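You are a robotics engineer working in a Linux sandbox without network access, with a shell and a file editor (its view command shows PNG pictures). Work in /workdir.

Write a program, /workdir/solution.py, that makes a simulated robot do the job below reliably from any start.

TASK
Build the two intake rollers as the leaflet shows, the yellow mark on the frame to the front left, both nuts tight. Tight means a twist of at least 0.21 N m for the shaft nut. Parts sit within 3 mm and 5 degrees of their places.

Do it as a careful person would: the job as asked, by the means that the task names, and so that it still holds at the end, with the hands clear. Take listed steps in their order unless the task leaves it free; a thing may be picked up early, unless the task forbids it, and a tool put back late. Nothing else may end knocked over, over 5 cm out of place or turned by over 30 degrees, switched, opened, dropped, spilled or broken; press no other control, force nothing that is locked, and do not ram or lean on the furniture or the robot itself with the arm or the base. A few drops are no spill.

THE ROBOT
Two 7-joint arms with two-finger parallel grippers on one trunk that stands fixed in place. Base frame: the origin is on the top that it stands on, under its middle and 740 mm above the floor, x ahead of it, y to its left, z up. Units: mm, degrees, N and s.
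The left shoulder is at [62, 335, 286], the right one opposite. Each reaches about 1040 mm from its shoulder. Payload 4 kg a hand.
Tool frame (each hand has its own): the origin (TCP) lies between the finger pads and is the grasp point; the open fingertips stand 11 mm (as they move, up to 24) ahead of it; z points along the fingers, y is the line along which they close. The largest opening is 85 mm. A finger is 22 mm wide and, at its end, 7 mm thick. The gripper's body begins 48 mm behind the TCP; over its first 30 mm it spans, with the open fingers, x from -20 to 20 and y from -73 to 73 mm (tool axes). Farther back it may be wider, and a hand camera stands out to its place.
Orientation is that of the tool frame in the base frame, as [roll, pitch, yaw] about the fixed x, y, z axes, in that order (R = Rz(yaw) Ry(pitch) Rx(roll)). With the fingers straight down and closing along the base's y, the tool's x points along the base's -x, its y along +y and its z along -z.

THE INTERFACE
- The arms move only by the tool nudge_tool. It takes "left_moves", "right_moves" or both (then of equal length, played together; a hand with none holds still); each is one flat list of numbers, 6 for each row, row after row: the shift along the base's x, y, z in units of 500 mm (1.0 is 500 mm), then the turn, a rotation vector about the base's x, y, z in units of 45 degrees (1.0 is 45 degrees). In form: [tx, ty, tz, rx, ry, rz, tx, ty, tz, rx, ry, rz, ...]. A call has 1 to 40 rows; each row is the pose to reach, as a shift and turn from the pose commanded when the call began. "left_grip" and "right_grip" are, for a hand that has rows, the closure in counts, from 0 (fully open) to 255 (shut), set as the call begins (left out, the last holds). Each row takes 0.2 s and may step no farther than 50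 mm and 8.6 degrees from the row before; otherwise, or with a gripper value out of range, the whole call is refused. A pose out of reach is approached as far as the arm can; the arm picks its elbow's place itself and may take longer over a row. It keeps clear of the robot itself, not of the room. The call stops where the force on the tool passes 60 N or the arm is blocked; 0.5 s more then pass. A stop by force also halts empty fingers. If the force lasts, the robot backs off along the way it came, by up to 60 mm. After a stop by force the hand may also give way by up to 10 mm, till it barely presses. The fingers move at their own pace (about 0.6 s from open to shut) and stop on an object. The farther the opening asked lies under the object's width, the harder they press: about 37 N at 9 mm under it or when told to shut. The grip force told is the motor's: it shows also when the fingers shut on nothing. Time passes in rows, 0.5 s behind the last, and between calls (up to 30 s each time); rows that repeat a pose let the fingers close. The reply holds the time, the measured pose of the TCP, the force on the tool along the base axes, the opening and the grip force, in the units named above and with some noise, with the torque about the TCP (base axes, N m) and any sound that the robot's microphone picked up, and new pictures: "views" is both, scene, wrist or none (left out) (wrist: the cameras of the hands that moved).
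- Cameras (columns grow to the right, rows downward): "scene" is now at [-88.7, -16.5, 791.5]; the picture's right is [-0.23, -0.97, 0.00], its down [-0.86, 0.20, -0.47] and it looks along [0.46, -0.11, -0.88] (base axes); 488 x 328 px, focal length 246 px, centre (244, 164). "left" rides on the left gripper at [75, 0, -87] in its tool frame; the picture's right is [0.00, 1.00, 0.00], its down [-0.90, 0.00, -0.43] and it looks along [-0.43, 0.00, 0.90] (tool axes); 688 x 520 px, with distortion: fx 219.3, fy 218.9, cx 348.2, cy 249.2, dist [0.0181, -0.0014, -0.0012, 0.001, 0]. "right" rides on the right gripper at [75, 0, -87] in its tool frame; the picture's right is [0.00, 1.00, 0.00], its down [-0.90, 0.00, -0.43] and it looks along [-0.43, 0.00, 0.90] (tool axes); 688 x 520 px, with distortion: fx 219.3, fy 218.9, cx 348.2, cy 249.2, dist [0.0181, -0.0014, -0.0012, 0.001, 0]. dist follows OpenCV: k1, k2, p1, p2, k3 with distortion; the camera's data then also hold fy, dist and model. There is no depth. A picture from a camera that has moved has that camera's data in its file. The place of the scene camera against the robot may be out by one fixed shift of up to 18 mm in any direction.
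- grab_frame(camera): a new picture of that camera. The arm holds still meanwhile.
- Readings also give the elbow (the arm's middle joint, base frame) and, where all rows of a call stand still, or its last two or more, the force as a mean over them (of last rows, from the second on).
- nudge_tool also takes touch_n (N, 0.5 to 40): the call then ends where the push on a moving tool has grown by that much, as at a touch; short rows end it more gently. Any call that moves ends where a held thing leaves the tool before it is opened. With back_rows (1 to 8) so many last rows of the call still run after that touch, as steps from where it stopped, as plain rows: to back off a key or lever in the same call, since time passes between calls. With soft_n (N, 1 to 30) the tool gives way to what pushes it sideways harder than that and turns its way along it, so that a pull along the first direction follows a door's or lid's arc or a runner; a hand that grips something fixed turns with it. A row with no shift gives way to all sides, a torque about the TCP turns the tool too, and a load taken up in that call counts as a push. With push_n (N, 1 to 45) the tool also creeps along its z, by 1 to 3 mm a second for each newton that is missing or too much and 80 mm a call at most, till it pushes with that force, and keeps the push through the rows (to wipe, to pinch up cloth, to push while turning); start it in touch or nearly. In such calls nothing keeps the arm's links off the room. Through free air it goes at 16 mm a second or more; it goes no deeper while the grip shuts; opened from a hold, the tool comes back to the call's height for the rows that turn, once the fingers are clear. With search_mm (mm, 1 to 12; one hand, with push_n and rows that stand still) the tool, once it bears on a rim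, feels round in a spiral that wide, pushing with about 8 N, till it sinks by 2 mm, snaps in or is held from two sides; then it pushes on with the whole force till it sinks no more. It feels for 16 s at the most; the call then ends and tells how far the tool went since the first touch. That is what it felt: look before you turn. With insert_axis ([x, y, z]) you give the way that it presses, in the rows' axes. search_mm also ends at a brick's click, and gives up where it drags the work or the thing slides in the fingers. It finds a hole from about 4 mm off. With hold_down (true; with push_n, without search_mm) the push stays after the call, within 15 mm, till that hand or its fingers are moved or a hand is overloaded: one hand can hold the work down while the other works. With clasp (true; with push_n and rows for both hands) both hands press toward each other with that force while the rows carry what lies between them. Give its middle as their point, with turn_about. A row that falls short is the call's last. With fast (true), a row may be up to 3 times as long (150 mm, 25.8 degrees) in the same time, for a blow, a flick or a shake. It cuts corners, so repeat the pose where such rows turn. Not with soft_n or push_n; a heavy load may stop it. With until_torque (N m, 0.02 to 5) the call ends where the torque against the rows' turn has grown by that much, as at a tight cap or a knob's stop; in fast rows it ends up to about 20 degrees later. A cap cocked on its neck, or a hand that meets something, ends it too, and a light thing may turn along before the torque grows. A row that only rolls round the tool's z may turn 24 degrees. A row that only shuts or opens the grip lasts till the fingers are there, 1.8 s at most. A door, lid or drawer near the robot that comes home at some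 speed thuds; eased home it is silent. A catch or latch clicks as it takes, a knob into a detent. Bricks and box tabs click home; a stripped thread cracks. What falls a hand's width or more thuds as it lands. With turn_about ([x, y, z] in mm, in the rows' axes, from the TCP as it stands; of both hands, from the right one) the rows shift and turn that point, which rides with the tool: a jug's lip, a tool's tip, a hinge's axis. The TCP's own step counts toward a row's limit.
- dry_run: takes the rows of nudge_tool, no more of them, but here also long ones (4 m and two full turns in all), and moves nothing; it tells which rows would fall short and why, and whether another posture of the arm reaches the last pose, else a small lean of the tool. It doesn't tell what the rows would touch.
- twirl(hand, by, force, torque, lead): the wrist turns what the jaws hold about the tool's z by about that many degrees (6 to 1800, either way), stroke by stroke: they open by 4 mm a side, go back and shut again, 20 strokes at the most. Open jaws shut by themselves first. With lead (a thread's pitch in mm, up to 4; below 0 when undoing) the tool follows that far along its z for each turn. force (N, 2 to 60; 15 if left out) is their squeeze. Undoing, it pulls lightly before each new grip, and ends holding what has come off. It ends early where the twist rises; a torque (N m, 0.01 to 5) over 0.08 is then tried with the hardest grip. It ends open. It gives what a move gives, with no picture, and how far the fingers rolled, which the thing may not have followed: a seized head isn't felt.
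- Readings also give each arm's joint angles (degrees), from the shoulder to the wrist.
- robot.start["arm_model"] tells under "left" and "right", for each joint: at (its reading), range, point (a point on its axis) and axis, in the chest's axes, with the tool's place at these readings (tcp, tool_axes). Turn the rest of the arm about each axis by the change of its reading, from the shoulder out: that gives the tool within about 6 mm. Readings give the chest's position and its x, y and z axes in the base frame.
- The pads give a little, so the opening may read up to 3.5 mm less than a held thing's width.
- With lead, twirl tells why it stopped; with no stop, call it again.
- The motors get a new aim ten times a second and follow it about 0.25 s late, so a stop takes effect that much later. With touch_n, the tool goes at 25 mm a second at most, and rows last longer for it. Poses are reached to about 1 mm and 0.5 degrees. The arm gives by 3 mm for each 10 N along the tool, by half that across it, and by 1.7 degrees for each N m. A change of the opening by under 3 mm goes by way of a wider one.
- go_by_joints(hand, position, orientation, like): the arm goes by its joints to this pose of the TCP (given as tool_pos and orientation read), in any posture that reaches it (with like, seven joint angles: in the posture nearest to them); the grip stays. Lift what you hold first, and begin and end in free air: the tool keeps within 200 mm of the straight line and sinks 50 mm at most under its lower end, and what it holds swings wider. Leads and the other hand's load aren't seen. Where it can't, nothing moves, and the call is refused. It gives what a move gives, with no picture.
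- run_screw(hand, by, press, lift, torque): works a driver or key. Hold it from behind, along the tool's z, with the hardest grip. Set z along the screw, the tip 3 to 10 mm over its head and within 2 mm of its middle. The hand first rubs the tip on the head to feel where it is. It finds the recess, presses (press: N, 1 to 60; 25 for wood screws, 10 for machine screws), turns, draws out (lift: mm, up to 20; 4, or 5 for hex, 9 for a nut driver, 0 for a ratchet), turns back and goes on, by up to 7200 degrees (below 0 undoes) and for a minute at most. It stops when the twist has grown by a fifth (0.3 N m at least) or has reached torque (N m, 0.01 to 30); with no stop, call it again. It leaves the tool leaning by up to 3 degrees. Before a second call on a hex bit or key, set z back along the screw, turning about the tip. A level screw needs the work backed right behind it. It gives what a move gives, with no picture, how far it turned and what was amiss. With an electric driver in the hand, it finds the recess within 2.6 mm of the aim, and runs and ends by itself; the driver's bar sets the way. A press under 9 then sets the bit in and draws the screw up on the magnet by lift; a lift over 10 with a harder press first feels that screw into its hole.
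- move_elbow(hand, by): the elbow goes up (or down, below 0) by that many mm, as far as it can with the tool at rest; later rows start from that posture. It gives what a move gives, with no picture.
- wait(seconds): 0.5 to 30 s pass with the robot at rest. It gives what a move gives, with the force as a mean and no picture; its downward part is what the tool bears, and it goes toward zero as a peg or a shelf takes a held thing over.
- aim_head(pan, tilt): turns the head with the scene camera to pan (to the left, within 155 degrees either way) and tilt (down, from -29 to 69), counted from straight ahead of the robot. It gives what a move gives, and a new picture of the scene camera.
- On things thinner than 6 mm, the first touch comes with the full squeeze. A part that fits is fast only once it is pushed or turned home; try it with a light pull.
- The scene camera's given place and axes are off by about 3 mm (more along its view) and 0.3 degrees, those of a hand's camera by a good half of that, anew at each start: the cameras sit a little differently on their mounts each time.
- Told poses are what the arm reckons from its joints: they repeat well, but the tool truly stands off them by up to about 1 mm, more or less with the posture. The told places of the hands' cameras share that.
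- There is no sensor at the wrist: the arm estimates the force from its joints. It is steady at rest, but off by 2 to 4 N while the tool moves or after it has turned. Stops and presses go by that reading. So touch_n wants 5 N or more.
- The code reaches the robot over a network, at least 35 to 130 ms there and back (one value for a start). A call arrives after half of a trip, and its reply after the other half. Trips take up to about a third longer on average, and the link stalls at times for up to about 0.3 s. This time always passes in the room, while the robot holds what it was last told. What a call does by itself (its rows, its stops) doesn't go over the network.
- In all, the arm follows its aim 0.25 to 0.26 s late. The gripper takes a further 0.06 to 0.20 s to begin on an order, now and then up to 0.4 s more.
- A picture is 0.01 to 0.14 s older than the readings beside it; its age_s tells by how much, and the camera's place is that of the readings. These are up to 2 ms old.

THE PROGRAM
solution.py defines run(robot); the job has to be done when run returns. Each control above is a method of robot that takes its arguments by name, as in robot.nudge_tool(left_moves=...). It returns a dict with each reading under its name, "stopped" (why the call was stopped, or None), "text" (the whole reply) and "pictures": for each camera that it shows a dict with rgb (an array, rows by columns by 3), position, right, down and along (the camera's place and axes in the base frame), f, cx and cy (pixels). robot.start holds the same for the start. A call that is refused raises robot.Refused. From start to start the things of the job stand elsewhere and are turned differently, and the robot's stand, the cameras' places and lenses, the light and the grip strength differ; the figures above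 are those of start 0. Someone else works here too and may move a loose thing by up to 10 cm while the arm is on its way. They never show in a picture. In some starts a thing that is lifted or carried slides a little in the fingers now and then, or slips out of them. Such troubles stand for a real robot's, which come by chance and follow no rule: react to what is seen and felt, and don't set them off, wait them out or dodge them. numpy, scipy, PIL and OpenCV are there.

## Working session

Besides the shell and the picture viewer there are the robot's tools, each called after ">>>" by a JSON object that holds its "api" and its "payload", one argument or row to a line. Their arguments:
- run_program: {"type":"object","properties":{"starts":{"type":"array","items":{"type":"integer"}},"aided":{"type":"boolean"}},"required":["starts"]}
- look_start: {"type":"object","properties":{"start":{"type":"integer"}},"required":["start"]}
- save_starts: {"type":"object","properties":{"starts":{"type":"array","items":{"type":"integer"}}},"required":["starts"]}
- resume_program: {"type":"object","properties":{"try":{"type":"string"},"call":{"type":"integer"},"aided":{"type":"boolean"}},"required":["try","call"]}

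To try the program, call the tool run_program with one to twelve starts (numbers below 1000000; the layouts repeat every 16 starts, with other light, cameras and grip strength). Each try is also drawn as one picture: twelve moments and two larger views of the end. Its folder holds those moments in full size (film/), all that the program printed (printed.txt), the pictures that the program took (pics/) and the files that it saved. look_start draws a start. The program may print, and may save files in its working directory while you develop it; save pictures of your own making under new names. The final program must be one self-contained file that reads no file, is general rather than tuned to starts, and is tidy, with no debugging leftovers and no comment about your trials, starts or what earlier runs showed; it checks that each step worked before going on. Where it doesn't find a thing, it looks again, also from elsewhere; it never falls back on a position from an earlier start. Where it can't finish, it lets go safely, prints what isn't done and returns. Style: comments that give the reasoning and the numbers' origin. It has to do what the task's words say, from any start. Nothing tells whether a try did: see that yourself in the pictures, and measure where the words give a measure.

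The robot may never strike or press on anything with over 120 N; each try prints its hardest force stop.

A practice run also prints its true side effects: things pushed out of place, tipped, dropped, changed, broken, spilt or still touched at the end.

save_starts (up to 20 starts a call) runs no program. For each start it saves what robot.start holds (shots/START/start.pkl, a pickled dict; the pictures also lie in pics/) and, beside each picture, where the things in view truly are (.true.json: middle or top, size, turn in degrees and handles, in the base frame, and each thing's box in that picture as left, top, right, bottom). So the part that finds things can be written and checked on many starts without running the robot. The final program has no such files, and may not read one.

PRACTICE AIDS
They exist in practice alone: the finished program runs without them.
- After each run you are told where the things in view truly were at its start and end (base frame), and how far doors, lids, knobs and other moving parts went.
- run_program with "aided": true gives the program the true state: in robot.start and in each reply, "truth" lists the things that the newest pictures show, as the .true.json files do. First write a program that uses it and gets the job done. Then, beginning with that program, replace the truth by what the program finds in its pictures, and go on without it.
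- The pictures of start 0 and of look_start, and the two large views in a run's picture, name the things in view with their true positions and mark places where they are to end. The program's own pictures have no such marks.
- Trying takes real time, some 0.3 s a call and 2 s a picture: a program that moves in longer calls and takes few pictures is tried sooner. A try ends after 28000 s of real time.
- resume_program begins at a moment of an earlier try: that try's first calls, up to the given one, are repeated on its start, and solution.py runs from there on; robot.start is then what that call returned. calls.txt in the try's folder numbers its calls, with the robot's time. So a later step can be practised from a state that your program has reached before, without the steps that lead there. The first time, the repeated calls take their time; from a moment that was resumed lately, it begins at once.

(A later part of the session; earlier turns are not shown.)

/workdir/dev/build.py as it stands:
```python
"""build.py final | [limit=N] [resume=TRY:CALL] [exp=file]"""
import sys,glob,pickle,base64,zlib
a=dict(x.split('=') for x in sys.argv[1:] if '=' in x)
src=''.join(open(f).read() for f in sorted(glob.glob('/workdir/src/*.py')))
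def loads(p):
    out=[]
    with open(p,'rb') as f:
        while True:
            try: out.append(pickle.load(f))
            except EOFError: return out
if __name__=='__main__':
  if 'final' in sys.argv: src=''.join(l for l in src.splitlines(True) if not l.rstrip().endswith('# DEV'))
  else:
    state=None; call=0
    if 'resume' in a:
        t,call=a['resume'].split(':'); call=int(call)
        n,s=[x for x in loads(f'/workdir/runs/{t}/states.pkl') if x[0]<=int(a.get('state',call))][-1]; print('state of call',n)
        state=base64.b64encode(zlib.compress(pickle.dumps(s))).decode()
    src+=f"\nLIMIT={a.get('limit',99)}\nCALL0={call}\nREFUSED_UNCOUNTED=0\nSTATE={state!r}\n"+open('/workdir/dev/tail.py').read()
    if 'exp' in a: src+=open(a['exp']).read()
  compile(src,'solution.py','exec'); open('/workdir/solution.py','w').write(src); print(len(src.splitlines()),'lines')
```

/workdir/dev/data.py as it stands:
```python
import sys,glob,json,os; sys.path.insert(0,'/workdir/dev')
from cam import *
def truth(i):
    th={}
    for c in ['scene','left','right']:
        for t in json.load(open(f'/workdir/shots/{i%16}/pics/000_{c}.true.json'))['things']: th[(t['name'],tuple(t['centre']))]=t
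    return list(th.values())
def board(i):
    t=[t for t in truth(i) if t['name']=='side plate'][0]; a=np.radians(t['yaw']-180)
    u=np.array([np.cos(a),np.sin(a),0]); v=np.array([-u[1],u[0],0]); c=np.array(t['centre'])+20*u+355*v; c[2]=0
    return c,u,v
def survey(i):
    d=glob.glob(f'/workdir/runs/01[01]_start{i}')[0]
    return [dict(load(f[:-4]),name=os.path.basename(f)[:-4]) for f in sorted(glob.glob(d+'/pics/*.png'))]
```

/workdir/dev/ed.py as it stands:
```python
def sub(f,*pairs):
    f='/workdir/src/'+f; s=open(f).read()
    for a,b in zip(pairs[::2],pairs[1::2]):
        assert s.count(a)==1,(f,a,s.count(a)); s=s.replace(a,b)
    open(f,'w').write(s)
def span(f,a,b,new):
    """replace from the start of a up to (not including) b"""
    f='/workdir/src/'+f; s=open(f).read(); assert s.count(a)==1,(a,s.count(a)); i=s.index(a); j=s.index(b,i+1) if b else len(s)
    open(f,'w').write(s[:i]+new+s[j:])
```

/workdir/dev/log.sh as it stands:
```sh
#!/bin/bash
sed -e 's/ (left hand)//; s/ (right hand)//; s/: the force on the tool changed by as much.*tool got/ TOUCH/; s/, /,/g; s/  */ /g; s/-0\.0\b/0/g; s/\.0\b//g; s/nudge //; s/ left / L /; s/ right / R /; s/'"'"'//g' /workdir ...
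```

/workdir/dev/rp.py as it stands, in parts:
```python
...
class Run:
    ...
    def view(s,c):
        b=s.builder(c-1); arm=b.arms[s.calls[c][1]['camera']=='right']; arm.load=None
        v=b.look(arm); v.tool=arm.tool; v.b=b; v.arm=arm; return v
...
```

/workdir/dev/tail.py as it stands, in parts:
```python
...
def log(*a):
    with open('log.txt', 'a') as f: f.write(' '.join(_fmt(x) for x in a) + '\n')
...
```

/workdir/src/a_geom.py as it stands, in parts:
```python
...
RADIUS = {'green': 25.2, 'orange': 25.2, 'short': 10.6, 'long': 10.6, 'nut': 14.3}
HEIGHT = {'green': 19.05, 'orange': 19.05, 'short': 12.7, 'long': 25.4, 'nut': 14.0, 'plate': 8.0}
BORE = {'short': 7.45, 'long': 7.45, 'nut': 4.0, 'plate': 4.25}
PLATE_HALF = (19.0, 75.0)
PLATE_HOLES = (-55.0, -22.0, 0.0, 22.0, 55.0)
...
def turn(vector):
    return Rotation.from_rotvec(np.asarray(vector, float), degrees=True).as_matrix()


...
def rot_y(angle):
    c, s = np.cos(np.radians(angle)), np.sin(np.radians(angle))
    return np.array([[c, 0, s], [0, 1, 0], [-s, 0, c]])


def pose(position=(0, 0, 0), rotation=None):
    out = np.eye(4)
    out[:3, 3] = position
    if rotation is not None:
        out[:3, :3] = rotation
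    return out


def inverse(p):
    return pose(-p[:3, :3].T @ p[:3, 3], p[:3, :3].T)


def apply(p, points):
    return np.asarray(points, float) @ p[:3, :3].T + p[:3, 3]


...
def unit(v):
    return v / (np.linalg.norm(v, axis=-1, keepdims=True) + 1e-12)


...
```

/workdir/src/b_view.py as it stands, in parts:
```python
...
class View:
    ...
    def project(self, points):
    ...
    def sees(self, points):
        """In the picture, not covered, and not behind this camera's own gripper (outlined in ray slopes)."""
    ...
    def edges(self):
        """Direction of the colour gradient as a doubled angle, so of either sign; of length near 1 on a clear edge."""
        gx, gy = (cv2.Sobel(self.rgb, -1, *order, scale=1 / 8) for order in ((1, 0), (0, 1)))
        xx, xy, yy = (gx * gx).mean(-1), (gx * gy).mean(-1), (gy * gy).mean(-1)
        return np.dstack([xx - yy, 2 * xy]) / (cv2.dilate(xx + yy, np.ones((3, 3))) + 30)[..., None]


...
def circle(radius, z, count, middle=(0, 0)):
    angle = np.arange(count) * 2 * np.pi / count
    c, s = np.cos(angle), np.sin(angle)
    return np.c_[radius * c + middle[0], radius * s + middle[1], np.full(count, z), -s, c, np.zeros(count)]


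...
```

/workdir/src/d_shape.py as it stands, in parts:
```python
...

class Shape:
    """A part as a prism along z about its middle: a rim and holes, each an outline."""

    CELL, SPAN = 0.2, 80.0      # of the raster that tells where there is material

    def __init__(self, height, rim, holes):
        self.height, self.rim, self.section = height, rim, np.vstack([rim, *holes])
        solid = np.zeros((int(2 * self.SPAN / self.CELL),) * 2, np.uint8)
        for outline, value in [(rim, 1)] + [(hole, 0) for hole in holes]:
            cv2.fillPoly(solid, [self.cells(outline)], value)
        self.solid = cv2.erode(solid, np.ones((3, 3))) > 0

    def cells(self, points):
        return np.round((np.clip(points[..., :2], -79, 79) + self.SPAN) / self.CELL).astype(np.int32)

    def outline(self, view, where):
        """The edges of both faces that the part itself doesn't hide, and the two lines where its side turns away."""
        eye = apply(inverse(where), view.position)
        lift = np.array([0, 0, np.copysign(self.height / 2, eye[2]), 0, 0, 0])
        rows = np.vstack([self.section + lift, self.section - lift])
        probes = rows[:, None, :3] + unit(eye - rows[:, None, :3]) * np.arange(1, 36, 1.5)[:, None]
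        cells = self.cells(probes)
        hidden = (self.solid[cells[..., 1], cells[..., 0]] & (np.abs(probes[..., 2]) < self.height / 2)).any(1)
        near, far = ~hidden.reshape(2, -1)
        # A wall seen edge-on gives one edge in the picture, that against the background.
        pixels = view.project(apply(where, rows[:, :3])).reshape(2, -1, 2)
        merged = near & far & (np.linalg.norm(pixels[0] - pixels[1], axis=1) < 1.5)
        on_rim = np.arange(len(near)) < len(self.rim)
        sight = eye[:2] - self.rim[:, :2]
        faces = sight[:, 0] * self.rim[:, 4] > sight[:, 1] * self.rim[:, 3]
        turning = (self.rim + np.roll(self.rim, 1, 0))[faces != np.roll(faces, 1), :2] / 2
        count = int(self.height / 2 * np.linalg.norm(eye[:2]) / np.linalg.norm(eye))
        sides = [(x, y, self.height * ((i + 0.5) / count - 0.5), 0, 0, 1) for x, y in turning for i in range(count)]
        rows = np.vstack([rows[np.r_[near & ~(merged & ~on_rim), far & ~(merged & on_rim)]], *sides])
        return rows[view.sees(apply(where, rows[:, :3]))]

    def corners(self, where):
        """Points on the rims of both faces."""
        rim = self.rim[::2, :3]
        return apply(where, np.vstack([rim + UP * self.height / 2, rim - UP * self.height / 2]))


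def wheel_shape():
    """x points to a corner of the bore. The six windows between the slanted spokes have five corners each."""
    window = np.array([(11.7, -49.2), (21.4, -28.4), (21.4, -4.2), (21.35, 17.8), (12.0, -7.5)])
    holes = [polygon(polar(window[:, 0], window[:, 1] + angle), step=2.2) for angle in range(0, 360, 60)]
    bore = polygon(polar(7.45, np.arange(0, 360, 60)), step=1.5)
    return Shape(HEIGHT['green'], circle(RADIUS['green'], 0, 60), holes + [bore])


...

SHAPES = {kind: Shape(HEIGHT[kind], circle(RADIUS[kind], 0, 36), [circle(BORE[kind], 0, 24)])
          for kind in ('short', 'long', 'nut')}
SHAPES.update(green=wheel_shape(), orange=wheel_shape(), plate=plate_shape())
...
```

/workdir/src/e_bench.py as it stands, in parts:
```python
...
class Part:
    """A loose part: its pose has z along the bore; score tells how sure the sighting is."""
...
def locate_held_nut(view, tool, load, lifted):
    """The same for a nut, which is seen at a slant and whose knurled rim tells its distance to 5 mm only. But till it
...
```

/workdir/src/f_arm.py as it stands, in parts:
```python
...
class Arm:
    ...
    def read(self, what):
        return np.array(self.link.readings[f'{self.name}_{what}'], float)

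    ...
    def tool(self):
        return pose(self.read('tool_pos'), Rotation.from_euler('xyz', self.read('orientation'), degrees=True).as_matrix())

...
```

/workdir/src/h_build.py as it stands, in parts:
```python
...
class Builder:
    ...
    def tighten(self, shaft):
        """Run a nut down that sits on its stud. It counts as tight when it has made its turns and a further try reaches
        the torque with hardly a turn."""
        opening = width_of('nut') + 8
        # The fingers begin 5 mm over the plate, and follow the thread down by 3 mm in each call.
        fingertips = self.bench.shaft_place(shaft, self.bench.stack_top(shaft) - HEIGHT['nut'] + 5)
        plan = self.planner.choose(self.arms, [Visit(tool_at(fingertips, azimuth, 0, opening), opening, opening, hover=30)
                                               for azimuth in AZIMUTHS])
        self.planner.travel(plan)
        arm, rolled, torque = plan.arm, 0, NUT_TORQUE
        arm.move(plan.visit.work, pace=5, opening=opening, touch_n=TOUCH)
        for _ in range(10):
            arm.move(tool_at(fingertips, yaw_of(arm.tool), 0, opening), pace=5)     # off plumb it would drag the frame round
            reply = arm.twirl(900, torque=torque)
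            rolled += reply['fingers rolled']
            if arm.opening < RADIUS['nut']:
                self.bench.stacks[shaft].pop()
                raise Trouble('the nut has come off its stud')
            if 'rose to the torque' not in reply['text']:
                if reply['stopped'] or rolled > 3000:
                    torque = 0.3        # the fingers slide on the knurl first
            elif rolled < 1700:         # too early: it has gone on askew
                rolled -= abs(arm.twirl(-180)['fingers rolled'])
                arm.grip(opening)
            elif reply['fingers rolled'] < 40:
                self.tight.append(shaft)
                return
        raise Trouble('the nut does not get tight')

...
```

View /workdir/dev/a.png

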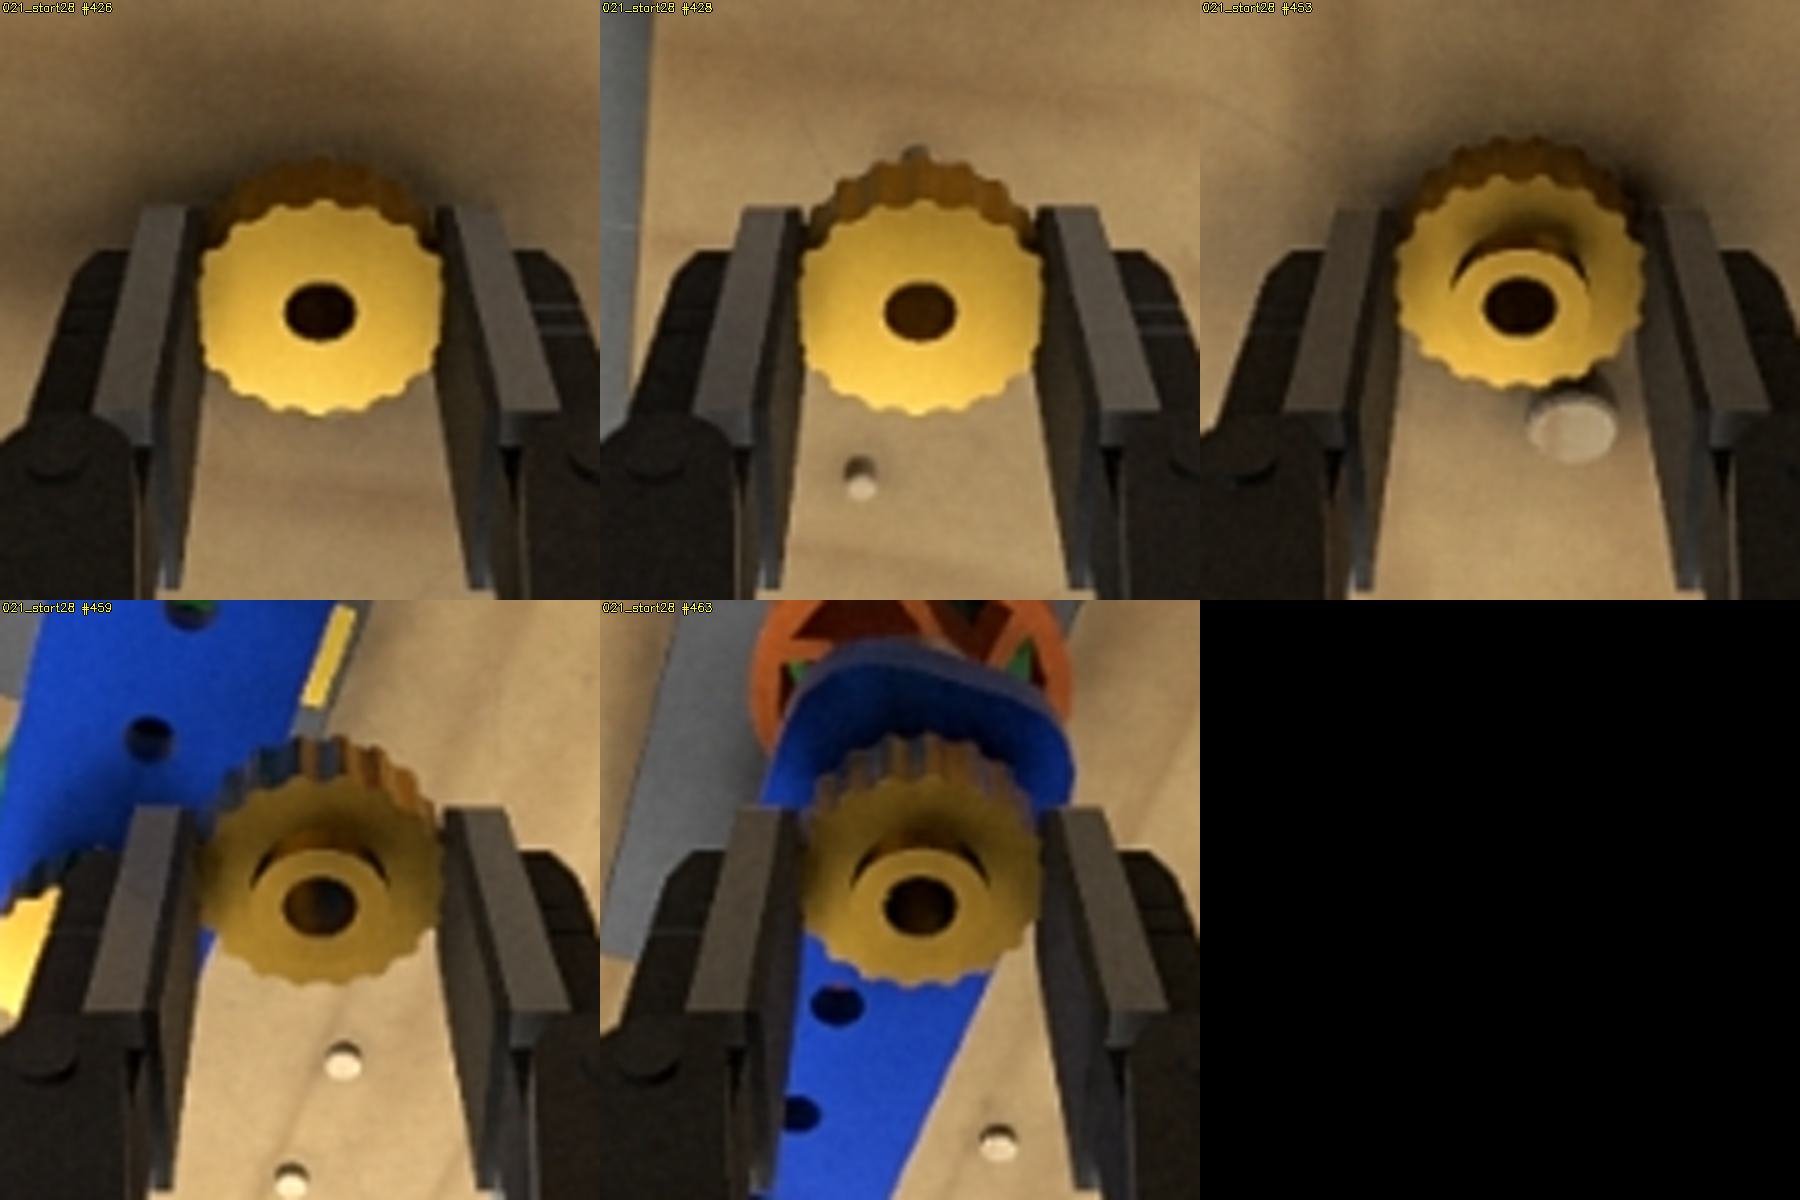

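```bash
cd /workdir && for r in 020_start16 020_start19 021_start17 021_start18 021_start29 021_start30 021_start36 021_start31 021_start38; do echo $r; dev/log.sh $r | grep -E "twirl|TROUBLE nut" | sed -e 's/-> \[[^]]*\] F \[[^]]*\]//; s/lead: [-0-9.]*,\?//; s/the twist at the wrist rose to the torque asked for/TORQUE/; s/fingers rolled/r/; s/twirl//; s/strokes/s/' | cut -c1-130 | head -24; done; for r in runs/02[01]_*; do dev/log.sh $(basename $r) | grep -A1 "held nut" | grep entry | cut -c1-50 | tr '\n' ' '; echo; done
```

```text
020_start16
#400 t783  L {by: 1800,torque: 0.4}  op 42.20 r: 1020 s: 6
 [21.5 48.8 -57.9 76.5 41.7 76.5 170.2] [9 -19 38]
#401 t856  L {by: 1780,torque: 0.4}  op 42.20 r: 890 s: 6
 [22.3 47.8 -55.2 76.7 39.7 75.1 161.4] [39 -31 44]
#402 t894  L {by: 890,torque: 0.4}  op 42.20 r: 284 s: 4 stopped: TORQUE
 [36.4 39.1 -24.5 77.1 17.6 67.5 48.6] [-24 2 14]
#403 t906  L {by: 606,torque: 0.4}  op 42.20 r: 1 s: 2 stopped: TORQUE
 [36.2 39.4 -24.8 76.7 17.7 67.9 49.7] [-2 5 9]
#426 t1000  L {by: 1800,torque: 0.4}  op 44.50 r: 850 s: 6
 [11.2 47 -52.6 76.1 37.1 73.9 170.6] [39 -3 13]
#427 t1071  L {by: 1800,torque: 0.4}  op 44.50 r: 900 s: 6
 [9.7 48.1 -55 76.3 38.2 74.1 170.6] [32 -21 6]
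#428 t1122  L {by: 1050,torque: 0.4}  op 43.90 r: 413 s: 5 stopped: TORQUE
 [28.2 38 -15.8 77.1 9.8 65.8 27.9] [1 13 -20]
#429 t1134  L {by: 637,torque: 0.4}  op 42.20 r: 1 s: 2 stopped: TORQUE
 [27.9 38 -16.6 77.2 10.4 65.8 30.4] [-3 20 -15]
020_start19
#355 t651  L {by: 1800,torque: 0.4}  op 42.00 r: 820 s: 6
 [7.4 45.5 -52.9 79.1 37.5 73.6 170.2] [47 52 -2]
#356 t724  L {by: 1800,torque: 0.4}  op 42.00 r: 900 s: 6
 [6.8 46.5 -54.4 78.8 38.6 74.2 170] [37 47 -7]
#357 t785  L {by: 1080,torque: 0.4}  op 42.00 r: 464 s: 6 stopped: TORQUE
 [20 37.7 -25.2 80 17.3 66 62.7] [-29 12 0]
#358 t797  L {by: 616,torque: 0.4}  op 42.00 r: 1 s: 2 stopped: TORQUE
 [19.5 37.9 -26.2 79.8 17.9 66.3 65.8] [-10 -9 0]
#380 t886  L {by: 1800,torque: 0.4}  op 44.40 r: 820 s: 6
 [-11.8 43.8 -62 89.9 39.9 71.4 175.6] [88 47 -20]
#381 t958  L {by: 1800,torque: 0.4}  op 44.40 r: 900 s: 6
 [-10.9 42.9 -60.1 90.6 39.4 70.2 175.9] [94 47 -4]
#382 t1010  L {by: 1080,torque: 0.4}  op 42.80 r: 438 s: 5 stopped: TORQUE
 [7.2 31.6 -25.2 91.7 15.8 60.4 60.2] [14 -6 11]
#383 t1021  L {by: 642,torque: 0.4}  op 41.60 r: 1 s: 2 stopped: TORQUE
 [6.6 31.8 -26.2 91.6 16.4 60.5 63.4] [6 -7 16]
021_start17
#377 t698  L {by: 900,torque: 0.4}  op 41.60 r: 900 s: 6
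#379 t760  L {by: 900,torque: 0.4}  op 41.60 r: 810 s: 6
#381 t812  L {by: 900,torque: 0.4}  op 42.00 r: 464 s: 5 stopped: TORQUE
#383 t825  L {by: 900,torque: 0.4}  op 42.00 r: 2 s: 2 stopped: TORQUE
#407 t915  L {by: 900,torque: 0.4}  op 42.50 r: 870 s: 6
#409 t987  L {by: 900,torque: 0.4}  op 41.60 r: 900 s: 6
#411 t1039  L {by: 900,torque: 0.4}  op 42.00 r: 413 s: 5 stopped: TORQUE
#413 t1051  L {by: 900,torque: 0.4}  op 42.00 r: 1 s: 2 stopped: TORQUE
021_start18
#383 t720  L {by: 900,torque: 0.4}  op 41.60 r: 900 s: 6
#385 t782  L {by: 900,torque: 0.4}  op 41.60 r: 830 s: 6
#387 t834  L {by: 900,torque: 0.4}  op 41.90 r: 464 s: 5 stopped: TORQUE
#389 t846  L {by: 900,torque: 0.4}  op 41.90 r: 1 s: 2 stopped: TORQUE
#413 t938  L {by: 900,torque: 0.4}  op 44.00 r: 870 s: 6
#415 t1010  L {by: 900,torque: 0.4}  op 43.50 r: 900 s: 6
#417 t1062  L {by: 900,torque: 0.4}  op 41.90 r: 438 s: 5 stopped: TORQUE
#419 t1075  L {by: 900,torque: 0.4}  op 41.90 r: 1 s: 2 stopped: TORQUE
021_start29
#460 t878  L {by: 900,torque: 0.4}  op 41.60 r: 900 s: 6
#462 t940  L {by: 900,torque: 0.4}  op 42.00 r: 830 s: 6
#464 t992  L {by: 900,torque: 0.4}  op 42.00 r: 463 s: 5 stopped: TORQUE
#466 t1005  L {by: 900,torque: 0.4}  op 42.00 r: 1 s: 2 stopped: TORQUE
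#490 t1098  L {by: 900,torque: 0.4}  op 41.60 r: 830 s: 6
#492 t1172  L {by: 900,torque: 0.4}  op 41.60 r: 900 s: 6
#494 t1224  L {by: 900,torque: 0.4}  op 42.00 r: 464 s: 5 stopped: TORQUE
#496 t1237  L {by: 900,torque: 0.4}  op 42.00 r: 1 s: 2 stopped: TORQUE
021_start30
#356 t674  L {by: 900,torque: 0.4}  op 41.70 r: 900 s: 6
#358 t734  L {by: 900,torque: 0.4}  op 41.70 r: 790 s: 5
#360 t788  L {by: 900,torque: 0.4}  op 42.00 r: 490 s: 5 stopped: TORQUE
#362 t800  L {by: 900,torque: 0.4}  op 42.00 r: 1 s: 2 stopped: TORQUE
#386 t891  L {by: 900,torque: 0.4}  op 44.50 r: 810 s: 6
#388 t964  L {by: 900,torque: 0.4}  op 44.50 r: 900 s: 6
#390 t1019  L {by: 900,torque: 0.4}  op 44.80 r: 490 s: 5 stopped: TORQUE
#392 t1032  L {by: 900,torque: 0.4}  op 42.00 r: 1 s: 2 stopped: TORQUE
021_start36
#391 t745  L {by: 900,torque: 0.4}  op 41.80 r: 900 s: 6
#393 t807  L {by: 900,torque: 0.4}  op 41.80 r: 830 s: 6
#395 t859  L {by: 900,torque: 0.4}  op 42.10 r: 464 s: 5 stopped: TORQUE
#397 t872  L {by: 900,torque: 0.4}  op 42.50 r: 1 s: 2 stopped: TORQUE
#426 t968  L {by: 900,torque: 0.4}  op 43.60 r: 810 s: 6
#428 t1040  L {by: 900,torque: 0.4}  op 42.10 r: 900 s: 6
#430 t1094  L {by: 900,torque: 0.4}  op 42.10 r: 490 s: 5 stopped: TORQUE
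#432 t1106  L {by: 900,torque: 0.4}  op 42.10 r: 1 s: 2 stopped: TORQUE
021_start31
#355 t658  L {by: 900,torque: 0.4}  op 41.60 r: 870 s: 6
#357 t731  L {by: 900,torque: 0.4}  op 42.00 r: 900 s: 6
#359 t783  L {by: 900,torque: 0.4}  op 42.00 r: 413 s: 5 stopped: TORQUE
#361 t795  L {by: 900,torque: 0.4}  op 42.00 r: 1 s: 2 stopped: TORQUE
#385 t887  L {by: 900,torque: 0.4}  op 41.60 r: 900 s: 6
#387 t949  L {by: 900,torque: 0.4}  op 42.00 r: 810 s: 6
#389 t1002  L {by: 900,torque: 0.4}  op 42.00 r: 464 s: 5 stopped: TORQUE
#391 t1031  L {by: 900,torque: 0.4}  op 42.00 r: 196 s: 4 stopped: TORQUE
#393 t1066  L {by: 900,torque: 0.4}  op 42.40 r: 163 s: 5 stopped: TORQUE
#395 t1111  L {by: 900,torque: 0.4}  op 42.00 r: 375 s: 5 stopped: TORQUE
#397 t1141  L {by: 900,torque: 0.4}  op 42.40 r: 203 s: 4 stopped: TORQUE
#399 t1186  L {by: 900,torque: 0.4}  op 42.00 r: 375 s: 5 stopped: TORQUE
#401 t1222  L {by: 900,torque: 0.4}  op 42.00 r: 313 s: 4 stopped: TORQUE
#403 t1255  L {by: 900,torque: 0.4}  op 42.00 r: 190 s: 3 stopped: TORQUE
== TROUBLE nut the nut does not get tight
#407 t1327  L {by: 900,torque: 0.4}  op 44.80 r: 330 s: 8
#409 t1399  L {by: 900,torque: 0.4}  op 44.40 r: 454 s: 8 stopped: TORQUE
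#410 t1419  L {by: -180,}  op 42.40 r: -180 s: 3
#413 t1459  L {by: 900,torque: 0.4}  op 42.40 r: 310 s: 5 stopped: TORQUE
#414 t1478  L {by: -180,}  op 42.40 r: -180 s: 3
#417 t1510  L {by: 900,torque: 0.4}  op 42.00 r: 310 s: 4 stopped: TORQUE
#418 t1530  L {by: -180,}  op 42.40 r: -180 s: 3
#421 t1563  L {by: 900,torque: 0.4}  op 42.40 r: 310 s: 4 stopped: TORQUE
#422 t1602  L {by: -180,}  op 42.40 r: -180 s: 5
021_start38
#360 t657  L {by: 900,torque: 0.4}  op 42.00 r: 900 s: 6
#362 t719  L {by: 900,torque: 0.4}  op 42.00 r: 830 s: 6
#364 t772  L {by: 900,torque: 0.4}  op 42.80 r: 463 s: 5 stopped: TORQUE
#366 t801  L {by: 900,torque: 0.4}  op 43.60 r: 172 s: 4 stopped: TORQUE
#368 t832  L {by: 900,torque: 0.4}  op 43.20 r: 234 s: 4 stopped: TORQUE
#370 t862  L {by: 900,torque: 0.4}  op 42.40 r: 240 s: 4 stopped: TORQUE
#372 t902  L {by: 900,torque: 0.4}  op 42.40 r: 283 s: 5 stopped: TORQUE
#374 t930  L {by: 900,torque: 0.4}  op 42.40 r: 134 s: 4 stopped: TORQUE
#376 t963  L {by: 900,torque: 0.4}  op 42.40 r: 282 s: 4 stopped: TORQUE
#378 t991  L {by: 900,torque: 0.4}  op 42.40 r: 134 s: 4 stopped: TORQUE
== TROUBLE nut the nut does not get tight
#387 t1068  L {by: 900,torque: 0.4}  op 45.10 r: 592 s: 8
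#389 t1108  L {by: 900,torque: 0.4}  op 42.40 r: 240 s: 4 stopped: TORQUE
#390 t1127  L {by: -180,}  op 42.40 r: -180 s: 3
#393 t1201  L {by: 900,torque: 0.4}  op 43.20 r: 850 s: 8
#395 t1254  L {by: 900,torque: 0.4}  op 42.40 r: 272 s: 6 stopped: TORQUE
#397 t1287  L {by: 900,torque: 0.4}  op 42.80 r: 198 s: 4 stopped: TORQUE
#399 t1351  L {by: 900,torque: 0.4}  op 44.90 r: 407 s: 8
#401 t1387  L {by: 900,torque: 0.4}  op 44.90 r: 279 s: 4 stopped: TORQUE
#403 t1417  L {by: 900,torque: 0.4}  op 44.90 r: 152 s: 4 stopped: TORQUE
#405 t1448  L {by: 900,torque: 0.4}  op 42.80 r: 212 s: 4 stopped: TORQUE
#407 t1479  L {by: 900,torque: 0.4}  op 42.80 r: 212 s: 4 stopped: TORQUE
== TROUBLE nut the nut does not get tight
#416 t1529  L {by: 900,torque: 0.4}  op 44.40 r: 183 s: 5 stopped: TORQUE




entry [0.2 0.3] -4.01 [-1.1 0.8 3.8] entry [0.2 -0.1] -4.54 [0.7 -0.9 0.6] 
entry [0.4 0.4] -4.40 [0 1.8 2.3] entry [-0.1 -0.9] -4.47 [0.1 -1.4 -0.6] 
entry [-0.4 -0.8] -4.18 [0.3 0 0.8] entry [0.1 0.1] -6.34 [1.4 -0.5 -0.8] 
entry [0.3 0.6] -4.08 [2.6 -0.7 3] entry [0.1 -0.1] -4.71 [1.8 0 3.2] 
entry [0.7 0.3] -4.36 [0.6 -0.1 0.5] entry [0.3 0.3] -5.55 [-0.7 0.1 1.7] 
entry [0.2 -0.2] -4.61 [1 -0.4 -0.8] entry [0.6 0.4] -3.72 [0.7 1.3 0.1] 
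entry [-0.3 -0.4] -4.96 [-1.8 0.8 3.6] entry [0.2 -0.1] -4.39 [-0.8 1 4.3] 
entry [0.4 0.1] -4.60 [1.7 1.8 3.2] entry [-0.4 -0.7] -4.45 [-0.1 -0.4 0.7] 
```

```bash
cd /workdir && cat dev/lib.py dev/t19.py dev/ed.py; ls dev; ls runs/021_start31; tail -c 2500 runs/021_start31/printed.txt
```

```text
import sys,glob,os,json,time,pickle
sys.path.insert(0,'/workdir/dev')
for f in sorted(glob.glob('/workdir/src/*.py')): exec(compile(open(f).read(),f,'exec'))
import data, cam
def log(*a): pass
def checkpoint(b): pass
np.set_printoptions(precision=2,suppress=True,linewidth=200)
def sviews(i):
    out=[]
    for p in data.survey(i):
        if p['name'][:3]=='001': continue
        v=View(p,opening=None if 'scene' in p['name'] else 85); v.name=p['name']; out.append(v)
    return out
def crop(v,centre,half,sc,outl=(),raw=False):
    c=np.round(centre).astype(int)
    M=np.array([[sc,0,sc*(half-c[0])],[0,sc,sc*(half-c[1])]],float)
    im=cv2.warpAffine(np.clip(v.rgb*(1 if raw else v.gain),0,255).astype(np.uint8),M,(int(2*half*sc),)*2,flags=cv2.INTER_CUBIC)
    for px,col in outl:
        for p in px: cv2.circle(im,tuple(np.round((p*sc+M[:,2])*4).astype(int)),3,col,-1,cv2.LINE_AA,2)
    return im
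def sheet(ims,cols,path='/workdir/dev/a.png'):
    ims=list(ims); ims+=[ims[0]*0]*(-len(ims)%cols)
    cv2.imwrite(path,np.vstack([np.hstack(ims[k:k+cols]) for k in range(0,len(ims),cols)])[:,:,::-1])
def label(im,t,y=11):
    cv2.putText(im,t,(2,y),0,0.38,(0,0,0),2); cv2.putText(im,t,(2,y),0,0.38,(255,255,0),1); return im
from rp import *
import lib
lib.log=print
for n,cs in (('020_start17',(359,360,363+1,398)),('020_start18',(392,400,409)),('020_start16',(369,371,393,418))):
    R=Run(n)
    for c in cs:
        v=R.view(c)
        if n=='020_start18': v.position=v.position+(np.array([-1.52,.7,10.18])-v.arm.offset)@v.axes
        k='plate' if n=='020_start18' or c in(369,371) else 'nut'
        v.cover(SHAPES[k].corners(v.tool@pose((0,0,17),rot_z(90))@ np.diag([1.1, 1.1, 1, 1])))
        for d in (0,9):
            try: f=find_frame([v],v.b.bench.board,shifted(v.b.bench.frame,(d,-d,0))); print(n,c,(f-v.b.bench.frame)[:2,3],yaw_of(f)-yaw_of(v.b.bench.frame))
            except Trouble as e: print(n,c,e)
for n,cs in (('020_start17',(352,356,359,360,364,379,383,398,402)),('020_start17',(441,445)),('020_start16',(389,393)),('020_start16',(414,418)),('020_start19',(344,348)),('020_start19',(369,373))):
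    R=Run(n); L=Part('nut',pose((0,0,20.8),rot_y(180)))
    for c in cs:
        v=R.view(c); w,s=locate_held_nut(v,v.tool,L,c!=cs[0]); L.pose=inverse(v.tool)@w; print(n,c,L.place,round(s,2))
def sub(f,*pairs):
    f='/workdir/src/'+f; s=open(f).read()
    for a,b in zip(pairs[::2],pairs[1::2]):
        assert s.count(a)==1,(f,a,s.count(a)); s=s.replace(a,b)
    open(f,'w').write(s)
def span(f,a,b,new):
    """replace from the start of a up to (not including) b"""
    f='/workdir/src/'+f; s=open(f).read(); assert s.count(a)==1,(a,s.count(a)); i=s.index(a); j=s.index(b,i+1) if b else len(s)
    open(f,'w').write(s[:i]+new+s[j:])
B.pkl
W.pkl
a.png
b.png
base.py
build.py
c.png
cam.py
data.py
ds.py
ed.py
exp1.py
exp2.py
lib.py
log.sh
mk.sh
mock.py
mont.py
ov0.png
ov1.png
ov2.py
overview.py
rows.pkl
rp.py
t1.py
t10.py
t11.py
t12.py
t13.py
t14.py
t15.py
t16.py
t17.py
t18.py
t19.py
t2.py
t3.py
t4.py
t5.py
t6.py
t7.py
t8.py
t9.py
tail.py
tips.py
calls.txt
film
film.png
log.txt
pics
printed.txt
replies.pkl
solution.py
states.pkl
short spacer: the part slipped out of the fingers
shaft nut: the nut does not get tight
shaft nut: the nut does not get tight
shaft nut: the nut does not get tight
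shaft nut: the nut does not get tight
shaft nut: the nut does not get tight
shaft nut: the nut does not get tight
shaft nut: the nut does not get tight
shaft nut: the nut does not get tight
Stopping: the shaft nut could not be put on.
Not done: tightening the nut on the other shaft.
```

```bash
cd /workdir && cp -r src src_021 && cat > /tmp/e.py <<'EOF'
import sys; sys.path.insert(0,'/workdir/dev')
from ed import *
span('d_shape.py','class Shape:','def wheel_shape','''class Shape:
    """A part as a prism along z about its middle: a rim and holes, each an outline. With a collar (radius, height),
    only that reaches down to its lower face."""

    CELL, SPAN = 0.2, 80.0      # of the raster that tells how far down there is material

    def __init__(self, height, rim, holes, collar=None):
        self.rim, self.top = rim, height / 2
        self.foot = -self.top + (collar[1] if collar else 0)        # of the rim
        self.walls = [(rim, self.foot, self.top)]
        if collar:
            self.walls.append((circle(collar[0], 0, 30), -self.top, self.foot))
        underside = np.full((int(2 * self.SPAN / self.CELL),) * 2, height, np.float32)
        for outline, low, _ in self.walls + [(hole, height, 0) for hole in holes]:
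            cv2.fillPoly(underside, [self.cells(outline)], low)
        self.underside = cv2.dilate(underside, np.ones((3, 3)))
        self.edges = self.both_ends(self.walls + [(hole, -self.top, self.top) for hole in holes])

    @staticmethod
    def both_ends(walls):
        """The upper edges of some walls, and then the lower ones."""
        return np.vstack([wall[0] + (0, 0, wall[end], 0, 0, 0) for end in (2, 1) for wall in walls])

    def cells(self, points):
        return np.round((np.clip(points[..., :2], -79, 79) + self.SPAN) / self.CELL).astype(np.int32)

    def outline(self, view, where):
        """The edges that the part itself doesn't hide, and the two lines where its side turns away."""
        eye, points = apply(inverse(where), view.position), self.edges[:, :3]
        probes = points[:, None] + unit(eye - points[:, None]) * np.arange(1, 36, 1.5)[:, None]
        cells, z = self.cells(probes), probes[..., 2]
        shown = ~((z > self.underside[cells[..., 1], cells[..., 0]]) & (z < self.top)).any(1).reshape(2, -1)
        # A wall seen edge-on gives one edge in the picture, that against the background.
        pixels = view.project(apply(where, points)).reshape(2, -1, 2)
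        merged = shown.all(0) & (np.linalg.norm(pixels[0] - pixels[1], axis=1) < 1.5)
        upper = (np.arange(len(merged)) < len(self.rim)) == (eye[2] >= 0)
        shown &= ~merged | [upper, ~upper]
        sight = eye[:2] - self.rim[:, :2]
        faces = sight[:, 0] * self.rim[:, 4] > sight[:, 1] * self.rim[:, 3]
        turning = (self.rim + np.roll(self.rim, 1, 0))[faces != np.roll(faces, 1), :2] / 2
        count = int((self.top - self.foot) / 2 * np.linalg.norm(eye[:2]) / np.linalg.norm(eye))
        sides = [(x, y, z, 0, 0, 1) for x, y in turning for z in np.linspace(self.foot, self.top, 2 * count + 1)[1::2]]
        rows = np.vstack([self.edges[shown.ravel()], *sides])
        return rows[view.sees(apply(where, rows[:, :3]))]

    def corners(self, where):
        """Points on the outer edges."""
        return apply(where, self.both_ends([(outline[::2], low, high) for outline, low, high in self.walls])[:, :3])


''')
sub('d_shape.py','''SHAPES = {kind: Shape(HEIGHT[kind], circle(RADIUS[kind], 0, 36), [circle(BORE[kind], 0, 24)])
          for kind in ('short', 'long', 'nut')}''','''SHAPES = {kind: Shape(HEIGHT[kind], circle(RADIUS[kind], 0, 36), [circle(BORE[kind], 0, 24)], collar)
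          for kind, collar in (('short', None), ('long', None), ('nut', COLLAR))}''')
sub('a_geom.py','''PLATE_HALF = (19.0, 75.0)''','''COLLAR = (8.0, 4.0)     # radius and height of the collar under a nut's knurled head; a nut only goes on collar first
PLATE_HALF = (19.0, 75.0)''')
EOF
python3 /tmp/e.py
cat > dev/t20.py <<'EOF'
from rp import *
# old vs new outline equality
old={}
for f in sorted(glob.glob('/workdir/src_021/[a-d]*.py')): exec(open(f).read(),old)
R=Run('021_start28'); v=R.view(426)
rng=np.random.default_rng(0)
for k in ('short','long','green','plate'):
    bad=0
    for i in range(40):
        w=pose(v.tool[:3,3]+rng.normal(size=3)*20+v.tool[:3,0]*60,turn(rng.normal(size=3)*(3 if i%2 else 90)))
        a,b=SHAPES[k].outline(v,w),old['SHAPES'][k].outline(v,w)
        bad+= a.shape!=b.shape or not np.allclose(a,b) or not np.allclose(SHAPES[k].corners(w),old['SHAPES'][k].corners(w))
    print(k,bad)
views=[R.view(c) for c in (453,455,459,463)]
for rr in (14.0,14.3,14.6):
 for r in (7.5,8,8.5):
  out=[]
  for h in (3.5,4,4.5,5,5.5):
    SHAPES['nut']=Shape(14,circle(rr,0,36),[circle(4,0,24)],(r,h))
    s=[]
    for v in views:
        L=Part('nut',pose((0,0,21.2)))
        s.append(locate_held_nut(v,v.tool,L,False)[1])
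    out.append(np.mean(s))
  print(rr,r,np.array(out))
EOF
cd dev && python3 t20.py
```

```text
short 11
long 12
green 8
plate 9
14.0 7.5 [0.55 0.56 0.55 0.51 0.5 ]
14.0 8 [0.6  0.6  0.56 0.52 0.51]
14.0 8.5 [0.48 0.47 0.45 0.44 0.46]
14.3 7.5 [0.55 0.55 0.55 0.54 0.51]
14.3 8 [0.6  0.6  0.57 0.55 0.52]
14.3 8.5 [0.5  0.49 0.47 0.45 0.46]
14.6 7.5 [0.53 0.56 0.56 0.55 0.52]
14.6 8 [0.59 0.6  0.59 0.58 0.56]
14.6 8.5 [0.49 0.47 0.48 0.48 0.47]
```

```bash
cd /workdir/dev && cat > t20.py <<'EOF'
from rp import *
import re
old={}
for f in sorted(glob.glob('/workdir/src_021/[a-d]*.py')): exec(open(f).read(),old)
R=Run('021_start28'); v=R.view(426)
rng=np.random.default_rng(0)
srt=lambda a:np.sort(a@np.arange(1,7)**1.37)
for k in ('short','long','green','plate'):
    bad=0
    for i in range(40):
        w=pose(v.tool[:3,3]+rng.normal(size=3)*20+v.tool[:3,0]*60,turn(rng.normal(size=3)*(3 if i%2 else 90)))
        a,b=SHAPES[k].outline(v,w),old['SHAPES'][k].outline(v,w)
        bad+= a.shape!=b.shape or not np.allclose(srt(a),srt(b))
    print(k,bad)
for d in sorted(glob.glob('/workdir/runs/021_*')):
    n=os.path.basename(d); R=Run(n); L=open(d+'/log.txt').read()
    out=[]
    for m in re.finditer(r'#(\d+) pic \w+\nheld nut \[(\S+) (\S+) (\S+)\]',L):
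        c=int(m[1]); v=R.view(c); z=float(m[4])
        s=[locate_held_nut(v,v.tool,Part('nut',pose((0,0,z),rot_y(f))),False)[1] for f in (180,0)]
        out.append('%d:%.2f/%.2f'%(c,*s))
    print(n,' '.join(out))
EOF
python3 t20.py
```

```text
short 0
long 0
green 0
plate 0
021_start17 363:0.74/0.36 365:0.81/0.37 369:0.80/0.43 373:0.77/0.33 393:0.67/0.30 395:0.63/0.24 399:0.84/0.29 403:0.59/0.28
021_start18 369:0.80/0.30 371:0.83/0.26 375:0.89/0.28 379:0.99/0.41 399:0.68/0.25 401:0.74/0.22 405:0.78/0.21 409:0.96/0.33
021_start28 395:0.83/0.26 397:0.85/0.23 401:0.00/0.00 405:0.00/0.00 426:0.70/0.30 428:0.72/0.31 453:0.56/0.66 455:0.48/0.65 459:0.55/0.63 463:0.93/0.44
021_start29 446:0.71/0.30 448:0.66/0.29 452:0.68/0.28 456:0.79/0.26 476:0.77/0.25 478:0.78/0.24 482:0.78/0.24 486:0.99/0.36
021_start30 342:0.77/0.28 344:0.86/0.27 348:0.82/0.24 352:0.95/0.30 372:0.76/0.24 374:0.74/0.17 378:0.70/0.24 382:0.77/0.27
021_start31 341:0.38/0.22 343:0.56/0.23 347:0.00/0.00 351:0.00/0.00 371:0.67/0.30 373:0.68/0.26 377:0.70/0.28 381:0.68/0.21
021_start36 377:0.76/0.33 379:0.78/0.37 383:0.75/0.30 387:0.94/0.33 411:0.72/0.26 413:0.76/0.24 418:0.74/0.30 422:0.95/0.37
021_start38 346:0.79/0.32 348:0.84/0.27 352:0.80/0.25 356:0.76/0.34 454:0.71/0.29 456:0.71/0.29 461:0.66/0.17 465:0.57/0.32
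```

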